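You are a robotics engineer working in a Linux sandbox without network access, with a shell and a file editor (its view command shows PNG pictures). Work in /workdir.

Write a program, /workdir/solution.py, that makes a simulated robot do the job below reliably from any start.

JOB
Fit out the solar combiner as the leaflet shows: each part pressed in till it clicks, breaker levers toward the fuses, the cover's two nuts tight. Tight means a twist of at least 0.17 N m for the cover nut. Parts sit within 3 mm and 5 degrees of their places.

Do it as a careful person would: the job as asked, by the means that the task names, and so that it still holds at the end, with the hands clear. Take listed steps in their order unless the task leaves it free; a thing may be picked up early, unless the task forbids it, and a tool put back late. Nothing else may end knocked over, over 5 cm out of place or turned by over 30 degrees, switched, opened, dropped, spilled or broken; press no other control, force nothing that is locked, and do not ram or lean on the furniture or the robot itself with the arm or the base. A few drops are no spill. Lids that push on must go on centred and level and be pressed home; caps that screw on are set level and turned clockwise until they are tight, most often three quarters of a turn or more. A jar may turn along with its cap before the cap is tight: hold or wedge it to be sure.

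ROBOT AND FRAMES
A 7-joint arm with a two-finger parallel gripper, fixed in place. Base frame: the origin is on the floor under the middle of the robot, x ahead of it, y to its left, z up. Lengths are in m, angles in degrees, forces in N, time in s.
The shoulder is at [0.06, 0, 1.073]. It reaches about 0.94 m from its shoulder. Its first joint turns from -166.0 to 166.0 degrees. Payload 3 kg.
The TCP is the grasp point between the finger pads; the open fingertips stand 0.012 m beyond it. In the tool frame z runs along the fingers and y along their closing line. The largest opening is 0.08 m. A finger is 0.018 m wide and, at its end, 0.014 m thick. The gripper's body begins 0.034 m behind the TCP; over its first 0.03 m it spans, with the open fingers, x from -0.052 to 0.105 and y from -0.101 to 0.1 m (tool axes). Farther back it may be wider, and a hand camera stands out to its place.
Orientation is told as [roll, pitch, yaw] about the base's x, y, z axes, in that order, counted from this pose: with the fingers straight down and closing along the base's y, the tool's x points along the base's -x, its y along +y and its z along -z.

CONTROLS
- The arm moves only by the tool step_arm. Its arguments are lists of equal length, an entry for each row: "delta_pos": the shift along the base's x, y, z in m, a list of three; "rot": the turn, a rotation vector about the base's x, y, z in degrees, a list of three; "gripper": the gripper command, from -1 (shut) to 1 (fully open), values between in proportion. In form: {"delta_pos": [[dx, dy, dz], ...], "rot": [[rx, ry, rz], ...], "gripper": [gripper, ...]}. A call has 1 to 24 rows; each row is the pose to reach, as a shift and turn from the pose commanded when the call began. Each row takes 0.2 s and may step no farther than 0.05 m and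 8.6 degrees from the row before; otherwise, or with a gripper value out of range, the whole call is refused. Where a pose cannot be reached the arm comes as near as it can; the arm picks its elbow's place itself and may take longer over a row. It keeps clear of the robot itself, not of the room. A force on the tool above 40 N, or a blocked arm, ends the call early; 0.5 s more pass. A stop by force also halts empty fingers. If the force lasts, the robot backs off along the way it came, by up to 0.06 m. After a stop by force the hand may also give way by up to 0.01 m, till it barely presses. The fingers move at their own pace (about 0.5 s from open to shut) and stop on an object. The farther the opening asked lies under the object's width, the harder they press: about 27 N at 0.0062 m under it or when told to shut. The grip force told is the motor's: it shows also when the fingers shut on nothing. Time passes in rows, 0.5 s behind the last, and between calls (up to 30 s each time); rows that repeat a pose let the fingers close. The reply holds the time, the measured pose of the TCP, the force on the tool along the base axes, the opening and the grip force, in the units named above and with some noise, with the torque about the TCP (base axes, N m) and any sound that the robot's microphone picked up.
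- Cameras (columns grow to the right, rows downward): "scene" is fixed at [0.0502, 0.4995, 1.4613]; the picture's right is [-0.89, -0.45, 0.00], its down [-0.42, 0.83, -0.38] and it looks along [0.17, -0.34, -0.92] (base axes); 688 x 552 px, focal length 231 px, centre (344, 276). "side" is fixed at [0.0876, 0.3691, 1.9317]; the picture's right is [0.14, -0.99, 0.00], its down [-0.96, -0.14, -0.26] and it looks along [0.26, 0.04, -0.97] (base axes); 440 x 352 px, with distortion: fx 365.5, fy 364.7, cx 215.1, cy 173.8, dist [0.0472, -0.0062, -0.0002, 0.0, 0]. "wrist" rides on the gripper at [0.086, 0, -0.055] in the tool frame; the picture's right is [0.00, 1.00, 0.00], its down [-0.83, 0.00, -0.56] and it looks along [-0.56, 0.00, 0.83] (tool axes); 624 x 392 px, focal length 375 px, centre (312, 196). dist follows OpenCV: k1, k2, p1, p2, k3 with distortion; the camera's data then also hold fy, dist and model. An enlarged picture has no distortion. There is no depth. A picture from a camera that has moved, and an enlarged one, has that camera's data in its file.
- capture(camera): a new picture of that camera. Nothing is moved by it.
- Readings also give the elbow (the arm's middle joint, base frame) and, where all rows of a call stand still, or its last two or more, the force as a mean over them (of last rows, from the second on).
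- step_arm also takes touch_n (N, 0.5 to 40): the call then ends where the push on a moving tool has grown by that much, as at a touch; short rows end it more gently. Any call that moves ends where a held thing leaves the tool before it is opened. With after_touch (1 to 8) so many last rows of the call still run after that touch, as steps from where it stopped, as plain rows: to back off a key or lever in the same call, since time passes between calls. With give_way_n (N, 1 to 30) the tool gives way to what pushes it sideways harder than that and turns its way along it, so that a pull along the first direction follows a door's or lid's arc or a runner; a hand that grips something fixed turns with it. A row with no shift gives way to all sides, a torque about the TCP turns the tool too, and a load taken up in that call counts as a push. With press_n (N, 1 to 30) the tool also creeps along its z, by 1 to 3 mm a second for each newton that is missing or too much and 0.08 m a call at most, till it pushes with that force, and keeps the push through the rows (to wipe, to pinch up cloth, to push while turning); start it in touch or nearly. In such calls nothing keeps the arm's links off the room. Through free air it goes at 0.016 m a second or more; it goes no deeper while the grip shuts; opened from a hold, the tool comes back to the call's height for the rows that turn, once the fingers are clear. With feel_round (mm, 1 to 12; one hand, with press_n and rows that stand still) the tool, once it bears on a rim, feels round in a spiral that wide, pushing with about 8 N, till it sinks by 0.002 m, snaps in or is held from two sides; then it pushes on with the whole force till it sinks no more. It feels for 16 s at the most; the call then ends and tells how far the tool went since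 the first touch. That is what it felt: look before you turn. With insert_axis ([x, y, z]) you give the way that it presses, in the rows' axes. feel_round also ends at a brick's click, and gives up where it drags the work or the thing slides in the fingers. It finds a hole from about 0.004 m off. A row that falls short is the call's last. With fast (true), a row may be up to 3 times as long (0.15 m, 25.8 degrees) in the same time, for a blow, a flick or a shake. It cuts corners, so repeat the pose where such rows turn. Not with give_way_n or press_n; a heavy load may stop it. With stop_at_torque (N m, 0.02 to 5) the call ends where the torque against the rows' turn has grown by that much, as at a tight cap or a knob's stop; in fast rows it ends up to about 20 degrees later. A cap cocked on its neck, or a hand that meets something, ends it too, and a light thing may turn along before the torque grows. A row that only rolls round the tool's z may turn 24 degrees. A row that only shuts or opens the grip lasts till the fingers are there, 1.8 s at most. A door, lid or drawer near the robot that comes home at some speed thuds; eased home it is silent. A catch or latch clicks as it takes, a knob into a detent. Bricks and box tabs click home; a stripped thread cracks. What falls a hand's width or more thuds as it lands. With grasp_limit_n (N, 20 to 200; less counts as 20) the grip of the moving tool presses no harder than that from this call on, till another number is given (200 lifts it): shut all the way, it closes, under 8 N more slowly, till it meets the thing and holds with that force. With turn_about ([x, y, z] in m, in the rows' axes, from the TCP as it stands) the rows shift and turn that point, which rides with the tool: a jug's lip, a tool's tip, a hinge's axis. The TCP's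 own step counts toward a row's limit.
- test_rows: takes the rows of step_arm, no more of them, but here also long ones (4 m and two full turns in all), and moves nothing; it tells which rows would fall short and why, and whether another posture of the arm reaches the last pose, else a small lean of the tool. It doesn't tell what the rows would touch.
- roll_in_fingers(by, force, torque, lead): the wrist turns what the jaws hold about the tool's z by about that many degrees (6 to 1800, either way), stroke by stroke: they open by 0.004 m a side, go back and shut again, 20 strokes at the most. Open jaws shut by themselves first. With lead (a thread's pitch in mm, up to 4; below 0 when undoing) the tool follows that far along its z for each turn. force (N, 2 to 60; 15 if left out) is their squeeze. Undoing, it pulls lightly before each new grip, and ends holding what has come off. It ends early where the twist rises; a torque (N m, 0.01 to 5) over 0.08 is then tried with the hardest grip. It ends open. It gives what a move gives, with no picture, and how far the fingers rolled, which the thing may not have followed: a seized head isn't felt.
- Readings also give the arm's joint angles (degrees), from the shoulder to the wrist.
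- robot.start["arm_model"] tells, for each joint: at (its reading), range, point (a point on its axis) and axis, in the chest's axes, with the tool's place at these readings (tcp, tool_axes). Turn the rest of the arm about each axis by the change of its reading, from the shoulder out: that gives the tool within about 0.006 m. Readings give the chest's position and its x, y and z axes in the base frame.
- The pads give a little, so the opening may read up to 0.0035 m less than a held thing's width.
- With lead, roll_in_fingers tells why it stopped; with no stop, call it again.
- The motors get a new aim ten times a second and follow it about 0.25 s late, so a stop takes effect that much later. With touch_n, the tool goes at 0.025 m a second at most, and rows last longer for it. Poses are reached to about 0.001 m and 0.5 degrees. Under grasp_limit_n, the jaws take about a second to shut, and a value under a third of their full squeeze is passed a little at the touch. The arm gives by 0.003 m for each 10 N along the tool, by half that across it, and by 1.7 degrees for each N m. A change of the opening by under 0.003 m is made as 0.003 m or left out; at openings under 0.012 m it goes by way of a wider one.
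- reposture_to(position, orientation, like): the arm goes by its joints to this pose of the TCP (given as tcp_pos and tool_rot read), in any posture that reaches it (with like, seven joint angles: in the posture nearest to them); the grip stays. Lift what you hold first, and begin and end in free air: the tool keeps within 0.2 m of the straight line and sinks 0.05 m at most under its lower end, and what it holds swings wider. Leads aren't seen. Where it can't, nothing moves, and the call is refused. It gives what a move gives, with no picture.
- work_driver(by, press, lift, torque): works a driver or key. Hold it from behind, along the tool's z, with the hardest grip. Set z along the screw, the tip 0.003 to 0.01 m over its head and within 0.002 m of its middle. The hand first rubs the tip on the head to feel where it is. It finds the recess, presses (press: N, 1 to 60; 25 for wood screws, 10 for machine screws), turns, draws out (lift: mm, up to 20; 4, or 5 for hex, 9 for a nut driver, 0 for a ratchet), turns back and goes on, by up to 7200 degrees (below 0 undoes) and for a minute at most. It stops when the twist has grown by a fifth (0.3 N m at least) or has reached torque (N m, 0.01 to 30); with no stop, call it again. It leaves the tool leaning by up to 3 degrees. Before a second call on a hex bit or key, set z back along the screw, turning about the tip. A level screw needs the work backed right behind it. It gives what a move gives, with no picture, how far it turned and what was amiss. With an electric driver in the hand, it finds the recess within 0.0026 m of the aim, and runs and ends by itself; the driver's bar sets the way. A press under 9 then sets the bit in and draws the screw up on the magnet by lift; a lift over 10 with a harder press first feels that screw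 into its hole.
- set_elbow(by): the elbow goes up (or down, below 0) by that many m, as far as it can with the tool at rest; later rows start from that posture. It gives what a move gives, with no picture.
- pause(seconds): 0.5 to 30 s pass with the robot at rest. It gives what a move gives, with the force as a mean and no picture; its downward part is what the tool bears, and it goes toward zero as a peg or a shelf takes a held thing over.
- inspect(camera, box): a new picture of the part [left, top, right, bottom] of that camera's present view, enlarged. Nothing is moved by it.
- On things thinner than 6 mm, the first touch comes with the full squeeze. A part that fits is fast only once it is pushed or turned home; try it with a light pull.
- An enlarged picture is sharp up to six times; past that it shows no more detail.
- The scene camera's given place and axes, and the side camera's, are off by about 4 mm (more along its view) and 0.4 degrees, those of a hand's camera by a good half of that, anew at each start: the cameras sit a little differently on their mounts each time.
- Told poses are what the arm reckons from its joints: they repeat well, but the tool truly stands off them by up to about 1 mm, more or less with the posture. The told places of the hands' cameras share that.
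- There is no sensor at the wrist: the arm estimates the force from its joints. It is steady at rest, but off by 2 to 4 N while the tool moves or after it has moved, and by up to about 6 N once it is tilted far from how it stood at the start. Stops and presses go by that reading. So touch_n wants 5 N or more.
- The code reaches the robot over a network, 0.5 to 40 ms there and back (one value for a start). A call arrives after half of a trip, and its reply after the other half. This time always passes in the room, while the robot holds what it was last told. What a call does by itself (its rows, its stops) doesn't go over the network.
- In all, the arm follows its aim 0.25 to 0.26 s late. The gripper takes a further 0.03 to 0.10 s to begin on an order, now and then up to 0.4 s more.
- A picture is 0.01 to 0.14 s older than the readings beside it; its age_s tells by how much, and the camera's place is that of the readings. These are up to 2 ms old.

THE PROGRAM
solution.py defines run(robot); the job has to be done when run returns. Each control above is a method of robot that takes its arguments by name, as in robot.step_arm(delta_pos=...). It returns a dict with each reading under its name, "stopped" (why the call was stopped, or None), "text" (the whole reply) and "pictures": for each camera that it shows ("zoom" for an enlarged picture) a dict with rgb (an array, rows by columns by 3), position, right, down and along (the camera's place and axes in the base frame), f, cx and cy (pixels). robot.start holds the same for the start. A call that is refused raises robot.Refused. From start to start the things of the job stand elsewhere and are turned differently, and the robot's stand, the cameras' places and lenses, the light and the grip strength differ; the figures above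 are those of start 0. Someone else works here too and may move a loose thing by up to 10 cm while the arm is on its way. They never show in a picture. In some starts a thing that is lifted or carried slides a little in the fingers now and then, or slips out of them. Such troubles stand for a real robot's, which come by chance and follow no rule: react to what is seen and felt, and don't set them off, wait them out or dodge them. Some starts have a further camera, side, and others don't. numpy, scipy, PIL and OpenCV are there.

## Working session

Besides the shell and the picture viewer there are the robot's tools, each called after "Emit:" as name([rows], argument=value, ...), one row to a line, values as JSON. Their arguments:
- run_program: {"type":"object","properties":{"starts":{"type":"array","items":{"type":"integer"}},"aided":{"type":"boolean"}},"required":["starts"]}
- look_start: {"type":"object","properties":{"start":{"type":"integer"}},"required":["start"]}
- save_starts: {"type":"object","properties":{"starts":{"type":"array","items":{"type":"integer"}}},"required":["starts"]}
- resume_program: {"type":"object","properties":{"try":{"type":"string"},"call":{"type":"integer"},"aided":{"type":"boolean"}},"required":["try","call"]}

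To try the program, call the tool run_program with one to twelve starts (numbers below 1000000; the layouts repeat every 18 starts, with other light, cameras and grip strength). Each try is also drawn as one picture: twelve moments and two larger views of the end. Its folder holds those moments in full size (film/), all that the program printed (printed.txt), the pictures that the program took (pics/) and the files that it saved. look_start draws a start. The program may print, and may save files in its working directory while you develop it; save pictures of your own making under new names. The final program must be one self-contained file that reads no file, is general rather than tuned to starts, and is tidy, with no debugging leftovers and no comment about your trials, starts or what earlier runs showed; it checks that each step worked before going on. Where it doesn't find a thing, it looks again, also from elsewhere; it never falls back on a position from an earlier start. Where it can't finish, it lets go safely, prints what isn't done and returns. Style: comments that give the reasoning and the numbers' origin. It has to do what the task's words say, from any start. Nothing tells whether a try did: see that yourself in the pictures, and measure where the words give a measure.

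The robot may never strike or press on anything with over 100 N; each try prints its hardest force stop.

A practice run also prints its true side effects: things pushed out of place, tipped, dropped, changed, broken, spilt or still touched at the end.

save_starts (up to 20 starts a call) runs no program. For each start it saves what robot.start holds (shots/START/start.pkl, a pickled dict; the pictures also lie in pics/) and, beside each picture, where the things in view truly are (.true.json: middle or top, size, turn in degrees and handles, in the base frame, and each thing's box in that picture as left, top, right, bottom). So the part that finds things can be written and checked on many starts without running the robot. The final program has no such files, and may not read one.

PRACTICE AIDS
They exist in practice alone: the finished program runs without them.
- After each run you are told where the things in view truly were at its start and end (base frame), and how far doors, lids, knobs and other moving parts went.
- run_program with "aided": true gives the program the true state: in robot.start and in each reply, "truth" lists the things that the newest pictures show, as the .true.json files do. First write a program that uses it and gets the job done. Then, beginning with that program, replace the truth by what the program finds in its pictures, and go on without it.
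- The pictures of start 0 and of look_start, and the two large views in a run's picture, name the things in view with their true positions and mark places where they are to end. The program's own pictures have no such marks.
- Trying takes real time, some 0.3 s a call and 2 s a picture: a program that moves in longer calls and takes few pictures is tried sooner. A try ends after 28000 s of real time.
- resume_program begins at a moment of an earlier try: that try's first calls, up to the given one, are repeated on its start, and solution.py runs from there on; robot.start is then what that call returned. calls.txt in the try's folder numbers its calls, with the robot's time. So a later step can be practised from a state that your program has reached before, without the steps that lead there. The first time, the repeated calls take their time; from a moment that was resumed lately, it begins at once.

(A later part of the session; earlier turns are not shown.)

Emit:
run_program(starts=[48,49,50,51,52,53,54,55,56,57,58,59], aided=true)

```text
start 48: the program ran to its end; ended at 1152 s after 552 calls; force stops 0; side effects: none; picture: runs/025_start48/film.png
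truly, at the start (base frame, m): clear cover middle [0.593, 0.437, 0.787], turned 49.0 degrees; blue string fuse middle [0.02, 0.772, 0.755], turned -45.0 degrees; yellow string fuse middle [0.049, 0.743, 0.755], turned -45.0 degrees; yellow string fuse middle [0.105, 0.687, 0.755], turned -45.0 degrees; blue string fuse middle [0.077, 0.715, 0.755], turned -45.0 degrees; fuse guard middle [0.198, 0.852, 0.766], turned 141.0 degrees; red surge plug middle [0.259, 0.752, 0.749], turned -136.0 degrees; circuit breaker middle [0.355, 0.371, 0.777], turned -57.0 degrees; green surge plug middle [-0.007, 0.681, 0.749], turned -135.0 degrees; circuit breaker middle [0.398, 0.338, 0.777], turned -27.0 degrees; red surge plug middle [-0.081, 0.731, 0.749], turned -135.0 degrees; circuit breaker middle [0.519, 0.249, 0.777], turned -46.0 degrees; comb bar middle [0.193, 0.448, 0.746], turned -87.0 degrees; cover nut middle [0.098, 0.806, 0.752], turned 141.0 degrees; cover nut middle [0.405, 0.749, 0.752], turned 131.0 degrees; fuse board middle [0.081, 0.711, 0.749], turned -45.0 degrees
truly, at the end (base frame, m): clear cover middle [0.357, 0.576, 0.814], turned 135.0 degrees; blue string fuse middle [0.287, 0.574, 0.767], turned -45.0 degrees; yellow string fuse middle [0.331, 0.528, 0.767], turned -45.0 degrees; yellow string fuse middle [0.31, 0.551, 0.767], turned 135.0 degrees; blue string fuse middle [0.355, 0.506, 0.767], turned -45.0 degrees; fuse guard middle [0.32, 0.54, 0.772], turned 135.0 degrees; red surge plug middle [0.339, 0.651, 0.783], turned -46.0 degrees; circuit breaker middle [0.433, 0.557, 0.793], turned -45.0 degrees; green surge plug middle [0.353, 0.637, 0.783], turned -45.0 degrees; circuit breaker middle [0.418, 0.572, 0.793], turned -45.0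 degrees; red surge plug middle [0.369, 0.621, 0.783], turned -45.0 degrees; circuit breaker middle [0.402, 0.588, 0.793], turned -45.0 degrees; comb bar middle [0.439, 0.594, 0.813], turned 135.0 degrees; cover nut middle [0.284, 0.649, 0.852], turned -152.0 degrees; cover nut middle [0.43, 0.503, 0.852], turned 55.0 degrees; leaflet middle [0.622, 0.8, 0.873], turned -45.0 degrees
The combiner is fitted out.

start 49: the program ran to its end; ended at 1125 s after 538 calls; force stops 1, the hardest at 40 N; side effects: none; picture: runs/025_start49/film.png
truly, at the start (base frame, m): clear cover middle [0.739, 0.308, 0.787], turned -138.0 degrees; blue string fuse middle [0.141, 0.649, 0.755], turned -33.0 degrees; yellow string fuse middle [0.175, 0.627, 0.755], turned -33.0 degrees; yellow string fuse middle [0.242, 0.584, 0.755], turned -33.0 degrees; blue string fuse middle [0.208, 0.606, 0.755], turned -33.0 degrees; fuse guard middle [0.469, 0.674, 0.766], turned -136.0 degrees; red surge plug middle [0.374, 0.707, 0.749], turned 117.0 degrees; circuit breaker middle [0.526, 0.22, 0.777], turned -26.0 degrees; green surge plug middle [0.296, 0.664, 0.749], turned 131.0 degrees; circuit breaker middle [0.571, 0.193, 0.777], turned -41.0 degrees; red surge plug middle [0.293, 0.443, 0.749], turned 143.0 degrees; circuit breaker middle [0.759, 0.112, 0.777], turned -40.0 degrees; comb bar middle [0.216, 0.76, 0.746], turned 87.0 degrees; cover nut middle [0.582, 0.622, 0.752], turned -173.0 degrees; cover nut middle [0.432, 0.292, 0.752], turned 82.0 degrees
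truly, at the end (base frame, m): clear cover middle [0.499, 0.435, 0.814], turned -45.0 degrees; blue string fuse middle [0.495, 0.364, 0.767], turned -45.0 degrees; yellow string fuse middle [0.451, 0.41, 0.767], turned -45.0 degrees; yellow string fuse middle [0.473, 0.387, 0.767], turned -45.0 degrees; blue string fuse middle [0.428, 0.432, 0.767], turned -45.0 degrees; fuse guard middle [0.462, 0.398, 0.772], turned 135.0 degrees; red surge plug middle [0.479, 0.51, 0.783], turned 135.0 degrees; circuit breaker middle [0.574, 0.416, 0.793], turned -45.0 degrees; green surge plug middle [0.495, 0.495, 0.783], turned 135.0 degrees; circuit breaker middle [0.559, 0.431, 0.793], turned -45.0 degrees; red surge plug middle [0.51, 0.48, 0.783], turned -45.0 degrees; circuit breaker middle [0.544, 0.446, 0.793], turned -45.0 degrees; comb bar middle [0.581, 0.453, 0.813], turned 135.0 degrees; cover nut middle [0.571, 0.362, 0.852], turned -133.0 degrees; cover nut middle [0.426, 0.508, 0.852], turned -115.0 degrees; leaflet middle [0.819, 0.608, 0.873], turned -50.0 degrees
The combiner is fitted out.

start 50: the program ran to its end; ended at 1144 s after 556 calls; force stops 0; side effects: none; picture: runs/025_start50/film.png
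truly, at the start (base frame, m): clear cover middle [0.758, 0.295, 0.787], turned -113.0 degrees; blue string fuse middle [0.013, 0.624, 0.755], turned -43.0 degrees; yellow string fuse middle [0.042, 0.597, 0.755], turned -43.0 degrees; yellow string fuse middle [0.101, 0.542, 0.755], turned -43.0 degrees; blue string fuse middle [0.071, 0.569, 0.755], turned -43.0 degrees; fuse guard middle [0.194, 0.646, 0.766], turned -66.0 degrees; red surge plug middle [0.372, 0.633, 0.749], turned 29.0 degrees; circuit breaker middle [0.439, 0.212, 0.777], turned -63.0 degrees; green surge plug middle [0.224, 0.825, 0.749], turned 80.0 degrees; circuit breaker middle [0.523, 0.184, 0.777], turned -19.0 degrees; red surge plug middle [0.025, 0.528, 0.749], turned 83.0 degrees; circuit breaker middle [0.527, 0.093, 0.777], turned -36.0 degrees; comb bar middle [0.056, 0.724, 0.746], turned 148.0 degrees; cover nut middle [0.533, 0.319, 0.752], turned -80.0 degrees; cover nut middle [-0.05, 0.78, 0.752], turned -131.0 degrees; fuse board middle [0.076, 0.565, 0.749], turned -43.0 degrees
truly, at the end (base frame, m): clear cover middle [0.358, 0.435, 0.814], turned -45.0 degrees; blue string fuse middle [0.287, 0.433, 0.767], turned 135.0 degrees; yellow string fuse middle [0.332, 0.387, 0.767], turned 135.0 degrees; yellow string fuse middle [0.309, 0.41, 0.767], turned -45.0 degrees; blue string fuse middle [0.355, 0.365, 0.767], turned -45.0 degrees; fuse guard middle [0.32, 0.398, 0.772], turned -45.0 degrees; red surge plug middle [0.369, 0.479, 0.783], turned 135.0 degrees; circuit breaker middle [0.433, 0.416, 0.793], turned -45.0 degrees; green surge plug middle [0.354, 0.495, 0.783], turned 135.0 degrees; circuit breaker middle [0.418, 0.431, 0.793], turned -45.0 degrees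; red surge plug middle [0.338, 0.51, 0.783], turned 135.0 degrees; circuit breaker middle [0.402, 0.446, 0.793], turned -45.0 degrees; comb bar middle [0.439, 0.453, 0.813], turned -44.0 degrees; cover nut middle [0.43, 0.362, 0.852], turned -93.0 degrees; cover nut middle [0.284, 0.508, 0.852], turned 126.0 degrees; leaflet middle [0.564, 0.671, 0.873], turned -44.0 degrees
The combiner is fitted out.

start 51: the program ran to its end; ended at 1079 s after 529 calls; force stops 0; side effects: none; picture: runs/025_start51/film.png
truly, at the start (base frame, m): clear cover middle [0.696, 0.301, 0.787], turned 145.0 degrees; blue string fuse middle [0.033, 0.782, 0.755], turned -59.0 degrees; yellow string fuse middle [0.054, 0.748, 0.755], turned -59.0 degrees; yellow string fuse middle [0.096, 0.68, 0.755], turned -59.0 degrees; blue string fuse middle [0.075, 0.714, 0.755], turned -59.0 degrees; fuse guard middle [0.265, 0.85, 0.766], turned -151.0 degrees; red surge plug middle [0.105, 0.511, 0.749], turned 108.0 degrees; circuit breaker middle [0.373, 0.287, 0.777], turned -44.0 degrees; green surge plug middle [0.293, 0.701, 0.749], turned -117.0 degrees; circuit breaker middle [0.415, 0.243, 0.777], turned -11.0 degrees; red surge plug middle [0.206, 0.735, 0.749], turned -143.0 degrees; circuit breaker middle [0.491, 0.157, 0.777], turned -75.0 degrees; comb bar middle [0.271, 0.363, 0.746], turned 153.0 degrees; cover nut middle [0.446, 0.625, 0.752], turned -46.0 degrees; cover nut middle [0.225, 0.425, 0.752], turned -139.0 degrees; fuse board middle [0.078, 0.709, 0.749], turned -59.0 degrees
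truly, at the end (base frame, m): clear cover middle [0.357, 0.506, 0.814], turned -45.0 degrees; blue string fuse middle [0.355, 0.435, 0.767], turned -45.0 degrees; yellow string fuse middle [0.332, 0.458, 0.767], turned -45.0 degrees; yellow string fuse middle [0.309, 0.481, 0.767], turned -45.0 degrees; blue string fuse middle [0.287, 0.503, 0.767], turned -45.0 degrees; fuse guard middle [0.32, 0.469, 0.772], turned 135.0 degrees; red surge plug middle [0.369, 0.551, 0.783], turned 135.0 degrees; circuit breaker middle [0.433, 0.486, 0.793], turned -45.0 degrees; green surge plug middle [0.354, 0.566, 0.783], turned 135.0 degrees; circuit breaker middle [0.418, 0.502, 0.793], turned -45.0 degrees; red surge plug middle [0.338, 0.581, 0.783], turned -45.0 degrees; circuit breaker middle [0.402, 0.517, 0.793], turned -45.0 degrees; comb bar middle [0.439, 0.524, 0.813], turned 135.0 degrees; cover nut middle [0.43, 0.433, 0.852], turned -142.0 degrees; cover nut middle [0.284, 0.578, 0.852], turned -51.0 degrees; leaflet middle [0.572, 0.745, 0.873], turned -40.0 degrees
The combiner is fitted out.

start 52: the program ran to its end; ended at 1028 s after 490 calls; force stops 0; side effects: none; picture: runs/025_start52/film.png
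truly, at the start (base frame, m): clear cover middle [0.244, -0.649, 0.787], turned -127.0 degrees; blue string fuse middle [0.655, -0.011, 0.755], turned -137.0 degrees; yellow string fuse middle [0.626, -0.038, 0.755], turned -137.0 degrees; yellow string fuse middle [0.567, -0.092, 0.755], turned -137.0 degrees; blue string fuse middle [0.596, -0.065, 0.755], turned -137.0 degrees; fuse guard middle [0.741, -0.281, 0.766], turned 148.0 degrees; red surge plug middle [0.371, -0.2, 0.749], turned 160.0 degrees; circuit breaker middle [0.193, -0.409, 0.777], turned -153.0 degrees; green surge plug middle [0.804, -0.163, 0.749], turned -113.0 degrees; circuit breaker middle [0.157, -0.466, 0.777], turned -117.0 degrees; red surge plug middle [0.536, -0.009, 0.749], turned -52.0 degrees; circuit breaker middle [0.094, -0.534, 0.777], turned -143.0 degrees; comb bar middle [0.47, -0.082, 0.746], turned 153.0 degrees; cover nut middle [0.457, -0.161, 0.752], turned 116.0 degrees; cover nut middle [0.666, -0.399, 0.752], turned -177.0 degrees; fuse board middle [0.592, -0.069, 0.749], turned -137.0 degrees
truly, at the end (base frame, m): clear cover middle [0.436, -0.357, 0.814], turned 45.0 degrees; blue string fuse middle [0.364, -0.354, 0.767], turned -135.0 degrees; yellow string fuse middle [0.41, -0.31, 0.767], turned -135.0 degrees; yellow string fuse middle [0.387, -0.332, 0.767], turned -135.0 degrees; blue string fuse middle [0.432, -0.287, 0.767], turned -135.0 degrees; fuse guard middle [0.398, -0.32, 0.772], turned 45.0 degrees; red surge plug middle [0.48, -0.369, 0.783], turned -135.0 degrees; circuit breaker middle [0.416, -0.433, 0.793], turned -135.0 degrees; green surge plug middle [0.495, -0.354, 0.783], turned 45.0 degrees; circuit breaker middle [0.431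, -0.418, 0.793], turned -135.0 degrees; red surge plug middle [0.51, -0.338, 0.783], turned 45.0 degrees; circuit breaker middle [0.446, -0.402, 0.793], turned -135.0 degrees; comb bar middle [0.453, -0.44, 0.813], turned -134.0 degrees; cover nut middle [0.508, -0.284, 0.852], turned 67.0 degrees; cover nut middle [0.362, -0.43, 0.852], turned -70.0 degrees; leaflet middle [0.61, -0.673, 0.873], turned -134.0 degrees
The combiner is fitted out.

start 53: the program ran to its end; ended at 1285 s after 565 calls; force stops 0; side effects: none; picture: runs/025_start53/film.png
truly, at the start (base frame, m): clear cover middle [0.73, 0.143, 0.787], turned 133.0 degrees; blue string fuse middle [0.189, 0.642, 0.755], turned -73.0 degrees; yellow string fuse middle [0.201, 0.604, 0.755], turned -73.0 degrees; yellow string fuse middle [0.224, 0.527, 0.755], turned -73.0 degrees; blue string fuse middle [0.212, 0.566, 0.755], turned -73.0 degrees; fuse guard middle [0.353, 0.7, 0.766], turned 156.0 degrees; red surge plug middle [0.094, 0.765, 0.749], turned 58.0 degrees; circuit breaker middle [0.495, 0.103, 0.777], turned -42.0 degrees; green surge plug middle [0.068, 0.719, 0.749], turned 139.0 degrees; circuit breaker middle [0.499, 0.193, 0.777], turned -51.0 degrees; red surge plug middle [0.103, 0.463, 0.749], turned 63.0 degrees; circuit breaker middle [0.59, 0.03, 0.777], turned -79.0 degrees; comb bar middle [0.423, 0.556, 0.746], turned -72.0 degrees; cover nut middle [0.263, 0.291, 0.752], turned -84.0 degrees; cover nut middle [0.278, 0.405, 0.752], turned 123.0 degrees; fuse board middle [0.214, 0.56, 0.749], turned -73.0 degrees
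truly, at the end (base frame, m): clear cover middle [0.428, 0.365, 0.814], turned 135.0 degrees; blue string fuse middle [0.357, 0.362, 0.767], turned 135.0 degrees; yellow string fuse middle [0.403, 0.316, 0.767], turned 135.0 degrees; yellow string fuse middle [0.38, 0.339, 0.767], turned 135.0 degrees; blue string fuse middle [0.425, 0.293, 0.767], turned 135.0 degrees; fuse guard middle [0.391, 0.327, 0.772], turned 135.0 degrees; red surge plug middle [0.439, 0.409, 0.783], turned 135.0 degrees; circuit breaker middle [0.488, 0.36, 0.793], turned -45.0 degrees; green surge plug middle [0.425, 0.424, 0.783], turned -45.0 degrees; circuit breaker middle [0.503, 0.345, 0.793], turned -44.0 degrees; red surge plug middle [0.409, 0.44, 0.783], turned -45.0 degrees; circuit breaker middle [0.473, 0.375, 0.793], turned -45.0 degrees; comb bar middle [0.51, 0.382, 0.813], turned -45.0 degrees; cover nut middle [0.355, 0.437, 0.852], turned 29.0 degrees; cover nut middle [0.501, 0.291, 0.852], turned 179.0 degrees; leaflet middle [0.673, 0.57, 0.873], turned -57.0 degrees
The combiner is fitted out.

start 54: the program ran to its end; ended at 1046 s after 505 calls; force stops 0; side effects: none; picture: runs/025_start54/film.png
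truly, at the start (base frame, m): clear cover middle [0.718, 0.274, 0.787], turned -38.0 degrees; blue string fuse middle [0.072, 0.58, 0.755], turned -35.0 degrees; yellow string fuse middle [0.105, 0.557, 0.755], turned -35.0 degrees; yellow string fuse middle [0.171, 0.511, 0.755], turned -35.0 degrees; blue string fuse middle [0.138, 0.534, 0.755], turned -35.0 degrees; fuse guard middle [0.32, 0.74, 0.766], turned -67.0 degrees; red surge plug middle [0.183, 0.636, 0.749], turned 110.0 degrees; circuit breaker middle [0.51, 0.239, 0.777], turned -34.0 degrees; green surge plug middle [0.474, 0.635, 0.749], turned 36.0 degrees; circuit breaker middle [0.561, 0.146, 0.777], turned -44.0 degrees; red surge plug middle [0.037, 0.753, 0.749], turned 72.0 degrees; circuit breaker middle [0.649, 0.09, 0.777], turned -37.0 degrees; comb bar middle [0.539, 0.555, 0.746], turned 95.0 degrees; cover nut middle [0.238, 0.675, 0.752], turned -97.0 degrees; cover nut middle [0.601, 0.498, 0.752], turned -116.0 degrees; fuse board middle [0.143, 0.53, 0.749], turned -35.0 degrees
truly, at the end (base frame, m): clear cover middle [0.428, 0.435, 0.814], turned 135.0 degrees; blue string fuse middle [0.425, 0.365, 0.767], turned -45.0 degrees; yellow string fuse middle [0.403, 0.387, 0.767], turned -45.0 degrees; yellow string fuse middle [0.38, 0.41, 0.767], turned -45.0 degrees; blue string fuse middle [0.357, 0.432, 0.767], turned -45.0 degrees; fuse guard middle [0.391, 0.398, 0.772], turned -45.0 degrees; red surge plug middle [0.409, 0.51, 0.783], turned 135.0 degrees; circuit breaker middle [0.503, 0.416, 0.793], turned -45.0 degrees; green surge plug middle [0.425, 0.495, 0.783], turned -45.0 degrees; circuit breaker middle [0.473, 0.446, 0.793], turned -45.0 degrees;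 red surge plug middle [0.439, 0.48, 0.783], turned -45.0 degrees; circuit breaker middle [0.488, 0.431, 0.793], turned -45.0 degrees; comb bar middle [0.51, 0.453, 0.813], turned -46.0 degrees; cover nut middle [0.355, 0.508, 0.852], turned 154.0 degrees; cover nut middle [0.501, 0.362, 0.852], turned 109.0 degrees; leaflet middle [0.624, 0.722, 0.873], turned -42.0 degrees
The combiner is fitted out.

start 55: the program ran to its end; ended at 1183 s after 563 calls; force stops 0; side effects: none; picture: runs/025_start55/film.png
truly, at the start (base frame, m): clear cover middle [0.682, 0.246, 0.787], turned -50.0 degrees; blue string fuse middle [0.046, 0.644, 0.755], turned -47.0 degrees; yellow string fuse middle [0.073, 0.615, 0.755], turned -47.0 degrees; yellow string fuse middle [0.128, 0.556, 0.755], turned -47.0 degrees; blue string fuse middle [0.101, 0.585, 0.755], turned -47.0 degrees; fuse guard middle [0.143, 0.804, 0.766], turned -147.0 degrees; red surge plug middle [0.237, 0.59, 0.749], turned 156.0 degrees; circuit breaker middle [0.475, 0.218, 0.777], turned -70.0 degrees; green surge plug middle [0.385, 0.649, 0.749], turned -79.0 degrees; circuit breaker middle [0.488, 0.121, 0.777], turned -20.0 degrees; red surge plug middle [0.178, 0.391, 0.749], turned -163.0 degrees; circuit breaker middle [0.567, 0.102, 0.777], turned -57.0 degrees; comb bar middle [0.507, 0.532, 0.746], turned 78.0 degrees; cover nut middle [0.382, 0.745, 0.752], turned 136.0 degrees; cover nut middle [0.355, 0.226, 0.752], turned 127.0 degrees; leaflet middle [0.671, 0.615, 0.873], turned -45.0 degrees
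truly, at the end (base frame, m): clear cover middle [0.392, 0.4, 0.814], turned 135.0 degrees; blue string fuse middle [0.322, 0.397, 0.767], turned -45.0 degrees; yellow string fuse middle [0.345, 0.374, 0.767], turned 135.0 degrees; yellow string fuse middle [0.367, 0.352, 0.767], turned 135.0 degrees; blue string fuse middle [0.389, 0.329, 0.767], turned -45.0 degrees; fuse guard middle [0.356, 0.363, 0.772], turned 135.0 degrees; red surge plug middle [0.405, 0.444, 0.783], turned -45.0 degrees; circuit breaker middle [0.468, 0.38, 0.793], turned -45.0 degrees; green surge plug middle [0.389, 0.459, 0.783], turned -45.0 degrees; circuit breaker middle [0.453, 0.396, 0.793], turned -45.0 degrees; red surge plug middle [0.373, 0.475, 0.783], turned -45.0 degrees; circuit breaker middle [0.438, 0.411, 0.793], turned -45.0 degrees; comb bar middle [0.475, 0.418, 0.813], turned -45.0 degrees; cover nut middle [0.465, 0.327, 0.852], turned 180.0 degrees; cover nut middle [0.32, 0.472, 0.852], turned -68.0 degrees; leaflet middle [0.671, 0.615, 0.873], turned -45.0 degrees
The combiner is fitted out.

start 56: the program ran to its end; ended at 1022 s after 500 calls; force stops 0; side effects: none; picture: runs/025_start56/film.png
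truly, at the start (base frame, m): clear cover middle [0.776, 0.247, 0.787], turned 54.0 degrees; blue string fuse middle [0.067, 0.618, 0.755], turned -43.0 degrees; yellow string fuse middle [0.097, 0.591, 0.755], turned -43.0 degrees; yellow string fuse middle [0.155, 0.536, 0.755], turned -43.0 degrees; blue string fuse middle [0.126, 0.564, 0.755], turned -43.0 degrees; fuse guard middle [0.223, 0.688, 0.766], turned 9.0 degrees; red surge plug middle [0.332, 0.605, 0.749], turned -54.0 degrees; circuit breaker middle [0.497, 0.25, 0.777], turned -77.0 degrees; green surge plug middle [0.417, 0.661, 0.749], turned -25.0 degrees; circuit breaker middle [0.509, 0.172, 0.777], turned -42.0 degrees; red surge plug middle [0.549, 0.521, 0.749], turned -168.0 degrees; circuit breaker middle [0.576, 0.1, 0.777], turned -57.0 degrees; comb bar middle [0.206, 0.415, 0.746], turned -147.0 degrees; cover nut middle [0.334, 0.27, 0.752], turned -36.0 degrees; cover nut middle [0.137, 0.453, 0.752], turned -150.0 degrees; fuse board middle [0.13, 0.559, 0.749], turned -43.0 degrees
truly, at the end (base frame, m): clear cover middle [0.428, 0.435, 0.814], turned 135.0 degrees; blue string fuse middle [0.358, 0.433, 0.767], turned -45.0 degrees; yellow string fuse middle [0.38, 0.41, 0.767], turned -45.0 degrees; yellow string fuse middle [0.403, 0.387, 0.767], turned -45.0 degrees; blue string fuse middle [0.425, 0.365, 0.767], turned -45.0 degrees; fuse guard middle [0.391, 0.398, 0.772], turned -45.0 degrees; red surge plug middle [0.409, 0.51, 0.783], turned 135.0 degrees; circuit breaker middle [0.488, 0.431, 0.793], turned -45.0 degrees; green surge plug middle [0.425, 0.495, 0.783], turned 135.0 degrees; circuit breaker middle [0.503, 0.416, 0.793], turned -45.0 degrees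; red surge plug middle [0.44, 0.479, 0.783], turned 135.0 degrees; circuit breaker middle [0.473, 0.446, 0.793], turned -45.0 degrees; comb bar middle [0.51, 0.453, 0.813], turned -47.0 degrees; cover nut middle [0.501, 0.362, 0.852], turned 67.0 degrees; cover nut middle [0.355, 0.508, 0.852], turned -50.0 degrees; leaflet middle [0.659, 0.64, 0.873], turned -42.0 degrees
The combiner is fitted out.

start 57: the program ran to its end; ended at 388 s after 221 calls; force stops 0; side effects: none; picture: runs/025_start57/film.png
truly, at the start (base frame, m): clear cover middle [0.763, 0.25, 0.787], turned -33.0 degrees; blue string fuse middle [0.051, 0.639, 0.755], turned -32.0 degrees; yellow string fuse middle [0.085, 0.618, 0.755], turned -32.0 degrees; yellow string fuse middle [0.152, 0.575, 0.755], turned -32.0 degrees; blue string fuse middle [0.119, 0.597, 0.755], turned -32.0 degrees; fuse guard middle [0.256, 0.633, 0.766], turned 126.0 degrees; red surge plug middle [0.197, 0.431, 0.749], turned -110.0 degrees; circuit breaker middle [0.45, 0.204, 0.777], turned -52.0 degrees; green surge plug middle [0.487, 0.629, 0.749], turned 1.0 degrees; circuit breaker middle [0.489, 0.183, 0.777], turned -46.0 degrees; red surge plug middle [0.381, 0.615, 0.749], turned 114.0 degrees; circuit breaker middle [0.573, 0.077, 0.777], turned -38.0 degrees; comb bar middle [0.333, 0.328, 0.746], turned 4.0 degrees; cover nut middle [0.108, 0.477, 0.752], turned -88.0 degrees; cover nut middle [0.498, 0.53, 0.752], turned 17.0 degrees; fuse board middle [0.124, 0.593, 0.749], turned -32.0 degrees
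truly, at the end (base frame, m): clear cover middle [0.763, 0.25, 0.787], turned -33.0 degrees; blue string fuse middle [0.051, 0.639, 0.755], turned -32.0 degrees; yellow string fuse middle [0.085, 0.618, 0.755], turned -32.0 degrees; yellow string fuse middle [0.152, 0.575, 0.755], turned -32.0 degrees; blue string fuse middle [0.119, 0.597, 0.755], turned -32.0 degrees; fuse guard middle [0.256, 0.633, 0.766], turned 126.0 degrees; red surge plug middle [0.409, 0.511, 0.783], turned 135.0 degrees; circuit breaker middle [0.45, 0.204, 0.777], turned -52.0 degrees; green surge plug middle [0.424, 0.495, 0.783], turned 135.0 degrees; circuit breaker middle [0.489, 0.183, 0.777], turned -46.0 degrees; red surge plug middle [0.202, 0.433, 0.767], turned 120.0 degrees; circuit breaker middle [0.573, 0.077, 0.777], turned -38.0 degrees; comb bar middle [0.333, 0.328, 0.746], turned 4.0 degrees; cover nut middle [0.108, 0.477, 0.752], turned -88.0 degrees; cover nut middle [0.498, 0.53, 0.752], turned 17.0 degrees; fuse board middle [0.124, 0.593, 0.749], turned -32.0 degrees
The hand could not be got clear: the hand stopped 19 mm and 1 degrees short.
Stopped, as the hand stopped 20 mm and 1 degrees short. Not done: red plug, breaker, breaker, breaker, comb bar, blue fuse, yellow fuse, yellow fuse, blue fuse, fuse guard, clear cover, cover nut, cover nut.

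start 58: the program ran to its end; ended at 1259 s after 590 calls; force stops 0; side effects: none; picture: runs/025_start58/film.png
truly, at the start (base frame, m): clear cover middle [0.84, -0.274, 0.787], turned 179.0 degrees; blue string fuse middle [0.59, 0.457, 0.755], turned -91.0 degrees; yellow string fuse middle [0.59, 0.417, 0.755], turned -91.0 degrees; yellow string fuse middle [0.589, 0.337, 0.755], turned -91.0 degrees; blue string fuse middle [0.589, 0.377, 0.755], turned -91.0 degrees; fuse guard middle [0.852, 0.408, 0.766], turned -170.0 degrees; red surge plug middle [0.883, 0.266, 0.749], turned -140.0 degrees; circuit breaker middle [0.603, -0.109, 0.777], turned -74.0 degrees; green surge plug middle [0.621, 0.537, 0.749], turned -173.0 degrees; circuit breaker middle [0.594, -0.186, 0.777], turned -92.0 degrees; red surge plug middle [0.545, 0.058, 0.749], turned -140.0 degrees; circuit breaker middle [0.583, -0.294, 0.777], turned -118.0 degrees; comb bar middle [0.512, 0.22, 0.746], turned 95.0 degrees; cover nut middle [0.525, 0.34, 0.752], turned -7.0 degrees; cover nut middle [0.662, 0.43, 0.752], turned 24.0 degrees
truly, at the end (base frame, m): clear cover middle [0.71, 0.105, 0.814], turned -90.0 degrees; blue string fuse middle [0.659, 0.153, 0.767], turned -90.0 degrees; yellow string fuse middle [0.659, 0.089, 0.767], turned 90.0 degrees; yellow string fuse middle [0.659, 0.121, 0.767], turned -90.0 degrees; blue string fuse middle [0.659, 0.057, 0.767], turned -90.0 degrees; fuse guard middle [0.658, 0.105, 0.772], turned 90.0 degrees; red surge plug middle [0.75, 0.172, 0.783], turned 90.0 degrees; circuit breaker middle [0.75, 0.059, 0.793], turned -90.0 degrees; green surge plug middle [0.75, 0.15, 0.783], turned 90.0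 degrees; circuit breaker middle [0.75, 0.081, 0.793], turned -90.0 degrees; red surge plug middle [0.75, 0.129, 0.783], turned -90.0 degrees; circuit breaker middle [0.75, 0.038, 0.793], turned -90.0 degrees; comb bar middle [0.781, 0.06, 0.813], turned 90.0 degrees; cover nut middle [0.71, 0.208, 0.852], turned -72.0 degrees; cover nut middle [0.71, 0.002, 0.852], turned 88.0 degrees; leaflet middle [1.047, 0.088, 0.873], turned -88.0 degrees
The combiner is fitted out.

start 59: the program ran to its end; ended at 1088 s after 520 calls; force stops 1, the hardest at 40 N; side effects: none; picture: runs/025_start59/film.png
truly, at the start (base frame, m): clear cover middle [0.701, -0.367, 0.787], turned 85.0 degrees; blue string fuse middle [0.504, 0.379, 0.755], turned -99.0 degrees; yellow string fuse middle [0.498, 0.339, 0.755], turned -99.0 degrees; yellow string fuse middle [0.486, 0.26, 0.755], turned -99.0 degrees; blue string fuse middle [0.492, 0.3, 0.755], turned -99.0 degrees; fuse guard middle [0.742, 0.366, 0.766], turned 20.0 degrees; red surge plug middle [0.659, 0.17, 0.749], turned -80.0 degrees; circuit breaker middle [0.455, -0.201, 0.777], turned -62.0 degrees; green surge plug middle [0.711, 0.258, 0.749], turned -37.0 degrees; circuit breaker middle [0.51, -0.28, 0.777], turned -73.0 degrees; red surge plug middle [0.726, 0.059, 0.749], turned 60.0 degrees; circuit breaker middle [0.412, -0.341, 0.777], turned -85.0 degrees; comb bar middle [0.386, 0.202, 0.746], turned -66.0 degrees; cover nut middle [0.619, 0.235, 0.752], turned 28.0 degrees; cover nut middle [0.601, 0.436, 0.752], turned -123.0 degrees
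truly, at the end (base frame, m): clear cover middle [0.561, 0.006, 0.814], turned -90.0 degrees; blue string fuse middle [0.509, -0.043, 0.767], turned -90.0 degrees; yellow string fuse middle [0.509, 0.021, 0.767], turned -90.0 degrees; yellow string fuse middle [0.509, -0.011, 0.767], turned -90.0 degrees; blue string fuse middle [0.508, 0.053, 0.767], turned -90.0 degrees; fuse guard middle [0.508, 0.005, 0.772], turned -90.0 degrees; red surge plug middle [0.6, 0.071, 0.783], turned 90.0 degrees; circuit breaker middle [0.6, -0.062, 0.793], turned -90.0 degrees; green surge plug middle [0.6, 0.05, 0.783], turned 90.0 degrees; circuit breaker middle [0.6, -0.04, 0.793], turned -90.0 degrees; red surge plug middle [0.6, 0.028, 0.783], turned 90.0 degrees; circuit breaker middle [0.6, -0.019, 0.793], turned -90.0 degrees; comb bar middle [0.631, -0.04, 0.813], turned -91.0 degrees; cover nut middle [0.56, -0.098, 0.852], turned 71.0 degrees; cover nut middle [0.56, 0.108, 0.852], turned 146.0 degrees; leaflet middle [0.886, 0.072, 0.873], turned -90.0 degrees
The combiner is fitted out.
```

```bash
cd /workdir && grep -n "=====" runs/025_start57/trace.txt; awk '/===== 2/{f=1} f' runs/025_start57/trace.txt | cut -c1-330 | sed -n 1,75p
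```

```text
20:## ===== 0 red plug 140
136:## ===== 1 green plug 291
208:## ===== 2 red plug 361
## ===== 2 red plug 361
[152] t279.1  (9, [-157.5, -208.9, 55.6])  z0.9163 F[-0.4, 1.2, 3.0] M[-0.06, -0.07, -0.06] w0.0795 g0.1  || p[0.2653, 0.2856, 0.9163] r[-0.2, -0.3, 89.3] j[49, -18, 6, 164, 3, 33, -37]
[153] capture pic 45
## examined red plug [(0.75, 'true-est [-0.6, 0.5, -0.5] z 0.749 tilt 90')]
[154] inspect pic 46
## top 0.85 [0.36 0.39 0.93]
## move red plug 0 0 54 False from [-55.0, -173.0, 9.0]
[155] t289.6  (16, [0.7, 65.8, -87.4])  z0.8294 F[-0.3, 1.5, 3.9] M[-0.08, -0.06, -0.18] w0.0756 g0.0  || p[0.2664, 0.3521, 0.8294] r[0.3, 0.2, -3.6] j[41, 8, 17, 155, -6, 18, 68]
[156] capture pic 47
## hover (0.71, '[-1.6, -0.3, -0.7][0.1, 2.2, 0.3]', 'true-est [-0.2, -0.3, -0.0] z 0.749 tilt 90')
## two views 0.7 0.7
[157] t293.6  (16, [-0.1, -0.0, -76.0]) {'touch_n': 8} z0.7536 F[-1.1, 1.3, 0.9] M[-0.15, -0.01, -0.14] w0.0756 g0.0  || p[0.2659, 0.3519, 0.7536] r[-0.1, -0.1, -3.6] j[50, 23, 5, 151, -19, 7, 77]
[158] t295.0  (1, [0.0, 0.0, 0.0])  z0.7536 F[-1.1, 1.4, 0.7] M[-0.13, -0.01, -0.15] w0.0534 g35.9  || p[0.266, 0.352, 0.7536] r[-0.1, -0.1, -3.6] j[50, 23, 5, 151, -19, 7, 77]
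[159] t296.1  (3, [-0.0, 0.0, 25.0])  z0.7779 F[-1.7, 1.9, -1.7] M[-0.24, -0.15, -0.05] w0.0534 g35.9  || p[0.2658, 0.352, 0.7779] r[-0.1, -0.1, -3.5] j[47, 18, 9, 152, -16, 10, 75]
[160] capture pic 48
## grip 0.78 0.78  [0.2, 0.1, -0.2][-0.2, -0.2, 0.1] true-est [0.4, 0.2, -0.6] z 0.773 tilt 90
[161] t300.8  (20, [-29.7, 43.9, 3.4])  z0.782 F[-0.4, 1.6, 1.1] M[-0.01, -0.04, -0.01] w0.0534 g35.8  || p[0.236, 0.3959, 0.782] r[-0.3, 0.1, 127.1] j[25, 24, 33, 146, -45, 19, -28]
[162] t304.3  (15, [-24.4, 28.6, -8.7])  z0.773 F[-0.1, 1.0, 0.7] M[-0.1, -0.02, -0.05] w0.0534 g35.7  || p[0.2117, 0.4246, 0.773] r[0.1, 0.1, -144.0] j[16, 34, 46, 140, -60, 28, -103]
[163] t305.6 set_elbow  {'by': 0.15} z0.7729 F[0.2, 2.0, 0.0] M[-0.26, 0.0, -0.08] w0.0534 g36.0 ['out of reach, approached as far as the arm can: row 1'] || p[0.2119, 0.4241, 0.7729] r[0.0, 0.1, -143.6] j[40, 25, 24, 143, -36, 17, -120]
[164] capture pic 49
## grip 0.81 0.81  [0.2, 0.2, 0.0][-0.1, -0.1, 0.1] true-est [0.1, -0.3, -0.6] z 0.768 tilt 90
[165] t306.5  (2, [-0.2, 0.2, -11.6])  z0.762 F[-0.9, 0.9, 1.7] M[-0.06, -0.13, 0.04] w0.0534 g36.3  || p[0.2123, 0.4244, 0.762] r[-0.1, 0.1, -143.6] j[42, 27, 22, 142, -38, 16, -118]
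[166] t308.2  (7, [-0.6, -0.1, -13.7]) {'touch_n': 6} z0.7538 F[0.8, 0.5, 2.9] M[-0.02, 0.08, 0.02] w0.0534 g36.5 ["stopped in row 6: the force on the tool changed by as much as was asked; the commanded pose now lies on the row's line, as far along as the tool got"] || p[0.2116, 0.4248, 0.7538] r[-0.1, 0.0, -143.6] j[43, 28, 20,
[167] t309.1  (1, [0.0, 0.0, 0.0])  z0.7537 F[0.2, 0.5, 1.9] M[-0.02, 0.03, 0.02] w0.0645 g0.1  || p[0.2116, 0.4247, 0.7537] r[-0.1, 0.0, -143.6] j[43, 28, 20, 141, -39, 15, -117]
[168] t310.6  (5, [0.0, 0.0, 60.0])  z0.8136 F[-0.2, 0.9, 1.7] M[-0.08, 0.04, -0.01] w0.0645 g0.1  || p[0.2115, 0.4242, 0.8136] r[-0.2, 0.2, -143.6] j[33, 18, 33, 145, -28, 21, -126]
## move red plug 50 -40 45 False from [-145.0, -160.0, 9.0]
[169] t317.4  (17, [-22.0, 30.8, 10.4])  z0.8234 F[-2.6, 1.5, -1.8] M[-0.21, -0.35, 0.05] w0.0675 g0.1  || p[0.1887, 0.4549, 0.8234] r[-0.3, 50.0, 126.2] j[77, 33, 9, 113, -35, 80, -19]
[170] capture pic 50
## hover (0.76, '[-0.0, 0.3, 0.4][0.1, 0.2, 0.0]', 'true-est [0.1, 0.1, -0.0] z 0.749 tilt 90')
[171] t320.9  (15, [19.5, -25.0, -67.4]) {'touch_n': 8} z0.757 F[-2.8, 1.3, -1.0] M[-0.25, -0.23, 0.26] w0.0675 g0.1  || p[0.2091, 0.4306, 0.757] r[0.2, 50.2, 126.3] j[75, 40, 7, 115, -38, 73, -16]
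[172] t322.4  (1, [0.0, 0.0, 0.0])  z0.7571 F[-2.8, 1.4, -0.8] M[-0.25, -0.19, 0.26] w0.0444 g36.8  || p[0.209, 0.4306, 0.7571] r[0.3, 50.2, 126.4] j[75, 40, 7, 115, -38, 73, -16]
[173] t323.7  (4, [-5.0, 6.9, 23.1])  z0.7795 F[-2.2, 2.3, -2.2] M[-0.29, -0.26, 0.02] w0.0444 g35.4  || p[0.2038, 0.4371, 0.7795] r[0.3, 50.2, 126.4] j[76, 37, 8, 115, -37, 75, -17]
[174] capture pic 51
## grip 0.69 0.69  [-1.8, 0.1, -0.1][0.2, 3.7, -0.0] true-est [0.3, 0.4, -0.5] z 0.772 tilt 90
[175] t324.9  (16, [11.4, -18.3, 14.3])  z0.7974 F[-2.0, 2.0, -1.2] M[-0.29, -0.12, -0.01] w0.0 g24.3 ['stopped in row 4: the held thing left the tool; the commanded pose is now the measured one'] || p[0.2058, 0.4339, 0.7974] r[0.0, 32.9, 125.0] j[68, 27, 11, 127, -34, 57, -20]
## TROUBLE the part slipped out of the fingers
## LOST at [-127.0, -163.0, 39.0]
[176] t325.6  (1, [0.0, 0.0, 0.0])  z0.7974 F[-1.8, 1.7, -1.2] M[-0.26, -0.15, -0.01] w0.006 g0.1  || p[0.2059, 0.4338, 0.7974] r[0.0, 32.9, 125.0] j[68, 27, 11, 127, -34, 57, -20]
[177] t327.1  (5, [0.0, 0.0, 70.0])  z0.8673 F[-2.7, 2.5, -0.4] M[-0.31, -0.33, -0.04] w0.006 g0.1  || p[0.2059, 0.4335, 0.8673] r[0.0, 32.9, 125.0] j[66, 17, 13, 128, -30, 63, -25]
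[178] t329.7  (10, [3.1, -0.2, 112.7])  z0.9799 F[-2.3, 0.3, 1.1] M[0.02, -0.17, 0.0] w0.0798 g0.1  || p[0.2094, 0.4334, 0.9799] r[0.1, 24.2, 71.0] j[60, 5, 11, 123, -1, 76, 1]
[179] capture pic 52
[180] t331.4  (6, [-28.3, -81.1, -16.9])  z0.9632 F[0.1, -0.4, 1.3] M[-0.04, 0.05, -0.02] w0.0798 g0.0  || p[0.1809, 0.3525, 0.9632] r[-0.2, -0.1, 71.0] j[63, -21, 8, 158, 4, 42, -3]
[181] capture pic 53
[182] t334.0  (10, [-54.1, 62.3, -0.2])  z0.9633 F[-0.5, 2.4, 1.1] M[-0.28, -0.05, -0.04] w0.0798 g0.1  || p[0.1267, 0.4151, 0.9633] r[0.0, 0.1, 10.9] j[56, -14, 25, 150, 8, 43, 64]
[183] capture pic 54
[184] t346.6  (15, [101.9, -79.7, -63.7])  z0.8992 F[1.3, 2.9, 3.3] M[-0.23, 0.04, 0.09] w0.0798 g0.2  || p[0.2288, 0.3354, 0.8992] r[0.1, -12.3, 101.0] j[73, -12, -10, 166, 19, 17, -56]
[185] capture pic 55
## examined red plug [(0.78, 'true-est [0.9, -0.1, 0.1] z 0.749 tilt 90')]
[186] inspect pic 56
## top 0.04 [0.32 0.33 0.35]
## move red plug 50 -40 45 False from [-153.0, -155.0, 9.0]
[187] t353.1  (12, [-39.8, 130.1, -75.2])  z0.8242 F[-0.5, 2.2, -1.6] M[-0.4, -0.1, -0.02] w0.0669 g0.0  || p[0.189, 0.4656, 0.8242] r[0.0, 50.2, 122.7] j[83, 35, 3, 109, -30, 81, -20]
[188] capture pic 57
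## hover (0.79, '[-0.2, 0.2, -1.1][-0.2, 0.1, 0.2]', 'true-est [-0.1, 0.4, -0.1] z 0.749 tilt 90')
[189] t356.9  (16, [17.5, -27.8, -68.1]) {'touch_n': 8} z0.7557 F[-3.2, 1.0, -0.5] M[-0.17, -0.14, 0.16] w0.0669 g0.1  || p[0.2064, 0.4372, 0.7557] r[0.0, 50.2, 123.2] j[81, 41, 2, 112, -33, 72, -17]
[190] t358.3  (1, [0.0, 0.0, 0.0])  z0.7558 F[-3.2, 1.1, -0.4] M[-0.17, -0.15, 0.17] w0.0444 g36.0  || p[0.2065, 0.4373, 0.7558] r[0.0, 50.2, 123.2] j[81, 41, 2, 112, -33, 72, -17]
[191] t359.4  (3, [-4.7, 7.1, 23.1])  z0.779 F[-2.8, 1.2, -1.9] M[-0.27, -0.16, 0.11] w0.0444 g36.1  || p[0.2021, 0.4447, 0.779] r[0.0, 50.1, 123.2] j[81, 38, 2, 112, -32, 75, -18]
[192] capture pic 58
## grip 0.73 0.73  [0.1, 0.5, -0.0][0.1, -0.5, -0.0] true-est [-0.6, 0.4, -0.1] z 0.772 tilt 90
[193] t363.2  (16, [3.0, -15.3, 14.2])  z0.7931 F[3.2, 0.2, 0.5] M[0.06, 0.23, 0.2] w0.0444 g35.5  || p[0.2046, 0.4285, 0.7931] r[-0.3, -39.9, 120.3] j[-4, 49, 56, 154, -5, -14, -78]
[194] t365.7 set_elbow  {'by': 0.15} z0.7931 F[2.8, 0.8, 2.3] M[-0.04, 0.25, 0.24] w0.0444 g36.6 ['out of reach, approached as far as the arm can: row 1'] || p[0.2042, 0.4293, 0.7931] r[-0.2, -39.8, 120.3] j[31, 38, 14, 141, -78, -31, 0]
[195] capture pic 59
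## grip 0.7 0.7  [1.7, -0.0, 0.3][0.0, -3.6, 0.0] true-est [0.6, -0.1, -0.2] z 0.787 tilt 0
[196] t366.6  (2, [0.4, -0.0, -11.7])  z0.7818 F[2.5, -0.2, 1.5] M[0.04, 0.23, 0.02] w0.0444 g36.1  || p[0.2051, 0.4294, 0.7818] r[-0.1, -36.4, 119.7] j[29, 38, 17, 141, -77, -26, -1]
[197] t368.3  (7, [-0.5, -0.1, -13.4]) {'touch_n': 6} z0.7737 F[2.0, 0.6, 3.1] M[-0.01, 0.07, 0.01] w0.0444 g36.0 ["stopped in row 6: the force on the tool changed by as much as was asked; the commanded pose now lies on the row's line, as far along as the tool got"] || p[0.2047, 0.4293, 0.7737] r[-0.2, -36.3, 119.9] j[27, 40, 19
[198] t369.2  (1, [0.0, 0.0, 0.0])  z0.7737 F[2.4, 1.0, 3.4] M[0.0, 0.11, 0.08] w0.0555 g0.0  || p[0.2048, 0.4295, 0.7737] r[-0.2, -36.3, 120.4] j[26, 40, 19, 141, -75, -24, -5]
[199] t370.7  (5, [0.0, 0.0, 60.0])  z0.834 F[-0.5, 2.4, 1.1] M[-0.06, -0.06, -0.02] w0.0555 g0.0  || p[0.2051, 0.429, 0.834] r[-0.2, -36.3, 120.3] j[24, 31, 22, 138, -100, -24, 24]
## move red plug 0 0 45 True from [-160.0, -160.0, 27.0]
[200] t372.8  (8, [-3.8, 6.1, 27.0])  z0.8572 F[0.1, 2.9, 1.6] M[-0.23, 0.02, 0.0] w0.0675 g0.1 ['out of reach, approached as far as the arm can: row 6 (row 6: joint 5, 6 at its end (1 is at the shoulder); short by 0.004 m and 4.0 degrees)'] || p[0.2017, 0.4332, 0.8572] r[0.0, -10.6, 119.8] j[66, 26, -1, 116, -163, -33, 112]
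## TROUBLE the hand stopped 4 mm and 5 degrees short
[201] t373.7  (1, [0.0, 0.0, 0.0])  z0.8572 F[0.5, 2.9, 1.6] M[-0.24, 0.03, -0.01] w0.0735 g0.0  || p[0.2018, 0.4331, 0.8572] r[0.0, -10.5, 119.8] j[66, 26, -1, 116, -163, -33, 112]
[202] t374.4  (5, [0.0, 0.0, 70.0])  z0.8621 F[1.3, 3.2, 1.5] M[-0.2, 0.05, 0.03] w0.0735 g0.0 ['out of reach, approached as far as the arm can: row 1 (row 1: joint 5, 6 at its end (1 is at the shoulder); short by 0.008 m and 0.0 degrees)'] || p[0.2011, 0.432, 0.8621] r[-0.5, -10.7, 119.9] j[67, 26, -2, 116, -163, -33, 112]
[203] t375.1  (4, [0.7, 1.1, 65.1])  z0.8658 F[1.1, 2.7, 0.7] M[-0.22, 0.06, 0.0] w0.0735 g0.0 ['out of reach, approached as far as the arm can: row 1 (row 1: joint 5, 6 at its end (1 is at the shoulder); short by 0.02 m and 1.0 degrees)'] || p[0.2013, 0.4321, 0.8658] r[-0.5, -10.7, 119.9] j[67, 25, -2, 116, -163, -33, 112]
## TROUBLE the hand stopped 19 mm and 1 degrees short
[204] t375.9  (1, [0.0, 0.0, 0.0])  z0.8664 F[0.8, 2.2, 0.8] M[-0.24, 0.04, -0.03] w0.0795 g0.0  || p[0.2014, 0.432, 0.8664] r[-0.8, -10.8, 120.0] j[67, 25, -2, 116, -163, -33, 112]
```

```bash
cd /workdir && grep -E "TROUBLE|NOPLAN|NUDGE|ROOM|UNWIND|HUNT" runs/025_start*/trace.txt | cut -c6-190 | sed 's/\/trace.txt:##//'; cat src/b_kin.py
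```

```text
025_start48 ROOM cover nut inf
025_start49 NOPLAN red plug
025_start49 NOPLAN red plug
025_start49 NOPLAN fuse guard
025_start50 TROUBLE the part slipped out of the fingers
025_start50 TROUBLE the part slipped out of the fingers
025_start51 ROOM cover nut inf
025_start53 TROUBLE the part slipped out of the fingers
025_start53 HUNT red plug (np.float64(0.46), '[-288.7, -187.5, 10.6][-50.7, -68.4, -57.3]', 'true-est [-1.5, -0.1, -6.0] z 0.749 tilt 90')
025_start53 HUNT red plug (0.44, '[-291.1, -190.1, 4.4][-70.4, -62.5, -31.8]', 'true-est [2.0, 2.5, 5.7] z 0.749 tilt 90')
025_start53 TROUBLE the part slipped out of the fingers
025_start53 HUNT red plug (0.58, '[-66.7, 33.6, 21.6][-0.1, -25.8, -177.8]', 'true-est [-0.1, -0.1, 0.5] z 0.788 tilt 16')
025_start53 TROUBLE the part slipped out of the fingers
025_start53 TROUBLE the part slipped out of the fingers
025_start53 ROOM cover nut inf
025_start54 TROUBLE the part slipped out of the fingers
025_start55 TROUBLE the part slipped out of the fingers
025_start55 TROUBLE the part slipped out of the fingers
025_start55 TROUBLE the comb bar does not lie as it seemed to
025_start57 TROUBLE the part slipped out of the fingers
025_start57 TROUBLE the part slipped out of the fingers
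025_start57 TROUBLE the hand stopped 4 mm and 5 degrees short
025_start57 TROUBLE the hand stopped 19 mm and 1 degrees short
025_start57 TROUBLE the hand stopped 19 mm and 1 degrees short
025_start57 TROUBLE the hand stopped 19 mm and 1 degrees short
025_start57 TROUBLE the hand stopped 19 mm and 1 degrees short
025_start57 TROUBLE the hand stopped 19 mm and 1 degrees short
025_start57 TROUBLE the hand stopped 20 mm and 1 degrees short
025_start58 TROUBLE the red plug is not where it was
025_start58 HUNT red plug (0.59, '[-97.6, -144.5, 13.3][66.2, -52.9, 66.1]', 'true-est [-0.5, 1.0, -0.4] z 0.758 tilt 78')
025_start59 TROUBLE the green plug is not where it was


# ---------------------------------------------------------------- kinematics

STRAIGHT_ELBOW = 27.0  # the fourth joint's reading


class Chain:
    """The arm's joints as robot.start tells them; used to plan what can be reached."""

    def __init__(self, start):
        model = start['arm_model']
        chest = pose(start['chest position'], np.array(start['chest axes']).T)
        self.zero = np.array(model['at'], float)
        self.low, self.high = np.array(model['range'], float).T
        self.points = apply(chest, model['point'])
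        self.axes = np.array(model['axis']) @ chest[:3, :3].T
        self.axes /= np.linalg.norm(self.axes, axis=1)[:, None]
        self.tool = chest @ pose(model['tcp'], Rotation.from_matrix(np.array(model['tool_axes']).T).as_matrix())
        self.shoulder = self.points[0]
        self.skew = np.array([np.cross(np.eye(3), a) for a in self.axes])

    def forward(self, joints):
        """The tool's pose, and a point on and the axis of each joint."""
        angle = np.radians(joints - self.zero)[:, None, None]
        turns = np.eye(3) + np.sin(angle) * self.skew + (1 - np.cos(angle)) * (self.skew @ self.skew)
        axes, position = np.eye(3), np.zeros(3)
        points, lines = np.empty((7, 3)), np.empty((7, 3))
        for k in range(7):
            points[k], lines[k] = axes @ self.points[k] + position, axes @ self.axes[k]
            axes = axes @ turns[k]
            position = points[k] - axes @ self.points[k]
        return pose(position, axes) @ self.tool, points, lines

    def bearing(self, p):
        return heading(p[:3, 3] - self.shoulder)

    def too_far(self, goal):
        """The stretched arm spans 0.72 m; its last joint lies 0.088 m beyond that and 0.21 m behind the TCP."""
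        return np.linalg.norm(goal[:3, 3] - 0.21 * goal[:3, 2] - self.shoulder) > 0.81

    def solve(self, goal, spare=6.0, wrist=55.0):
        """Joint angles for a pose, elbow up and `spare` degrees inside each limit, or None."""
        bearing = self.bearing(goal)
        roll = wrap(bearing - tool_yaw(goal) + 45) - 45  # the last joint's range is centred on -45
        joints = np.array([bearing, 25, 0, 100, 0, wrist, roll], float)
        low, high = self.low + spare, self.high - spare
        low[3] = STRAIGHT_ELBOW + 9
        low[2], high[2] = -20.0, 20.0  # the elbow is to stay up
        for _ in range(0 if self.too_far(goal) else 16):
            now, points, lines = self.forward(joints)
            miss = np.r_[goal[:3, 3] - now[:3, 3], 0.3 * np.radians(turn_between(now, goal))]
            if np.linalg.norm(miss) < 3e-4:
                return joints
            jacobian = np.r_[np.cross(lines, now[:3, 3] - points).T, 0.3 * lines.T]
            jacobian[:, 2] *= 0.3  # swing the elbow sideways only where that is needed
            damping = min(2e-4, 1e-6 + miss @ miss)  # eased near the goal, or a straight wrist would take long
            step = jacobian.T @ np.linalg.solve(jacobian @ jacobian.T + damping * np.eye(6), miss)
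            step[2] *= 0.3
            step = np.degrees(step)
            joints = np.clip(joints + step * min(1.0, 25 / np.abs(step).max()), low, high)
        return self.solve(goal, spare, -15.0) if wrist > 0 and joints[5] < 10 else None  # try the wrist bent back

    def arc(self, start, goal):
        """Poses along a swing round the shoulder, turning the hand the way that keeps its last joint in range."""
        def polar(p):
            out = p[:3, 3] - self.shoulder
            bearing, yaw = heading(out), tool_yaw(p)
            tilt = Rotation.from_matrix((turn('z', -yaw) @ p @ FINGERS_DOWN)[:3, :3]).as_rotvec()
            return np.r_[np.hypot(*out[:2]), bearing, p[2, 3], wrap(yaw - bearing - 45) + 45, tilt]

        a, b = polar(start), polar(goal)
        distance, angle = apart(start, goal)
        for count in itertools.count(max(1, int(distance / 0.04), int(max(angle, abs(b[1] + b[3] - a[1] - a[3])) / 7))):
            poses = []
            for k in range(count + 1):
                radius, bearing, z, yaw, *tilt = a + (b - a) * k / count
                poses.append(shift(*self.shoulder[:2], z) @ turn('z', bearing) @ shift(radius)
                             @ turn('z', yaw) @ twist(np.r_[0, 0, 0, tilt]) @ FINGERS_DOWN)
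            if (np.max([apart(p, q) for p, q in zip(poses, poses[1:])], axis=0) < (0.04, 7.0)).all():
                return poses[1:]
```

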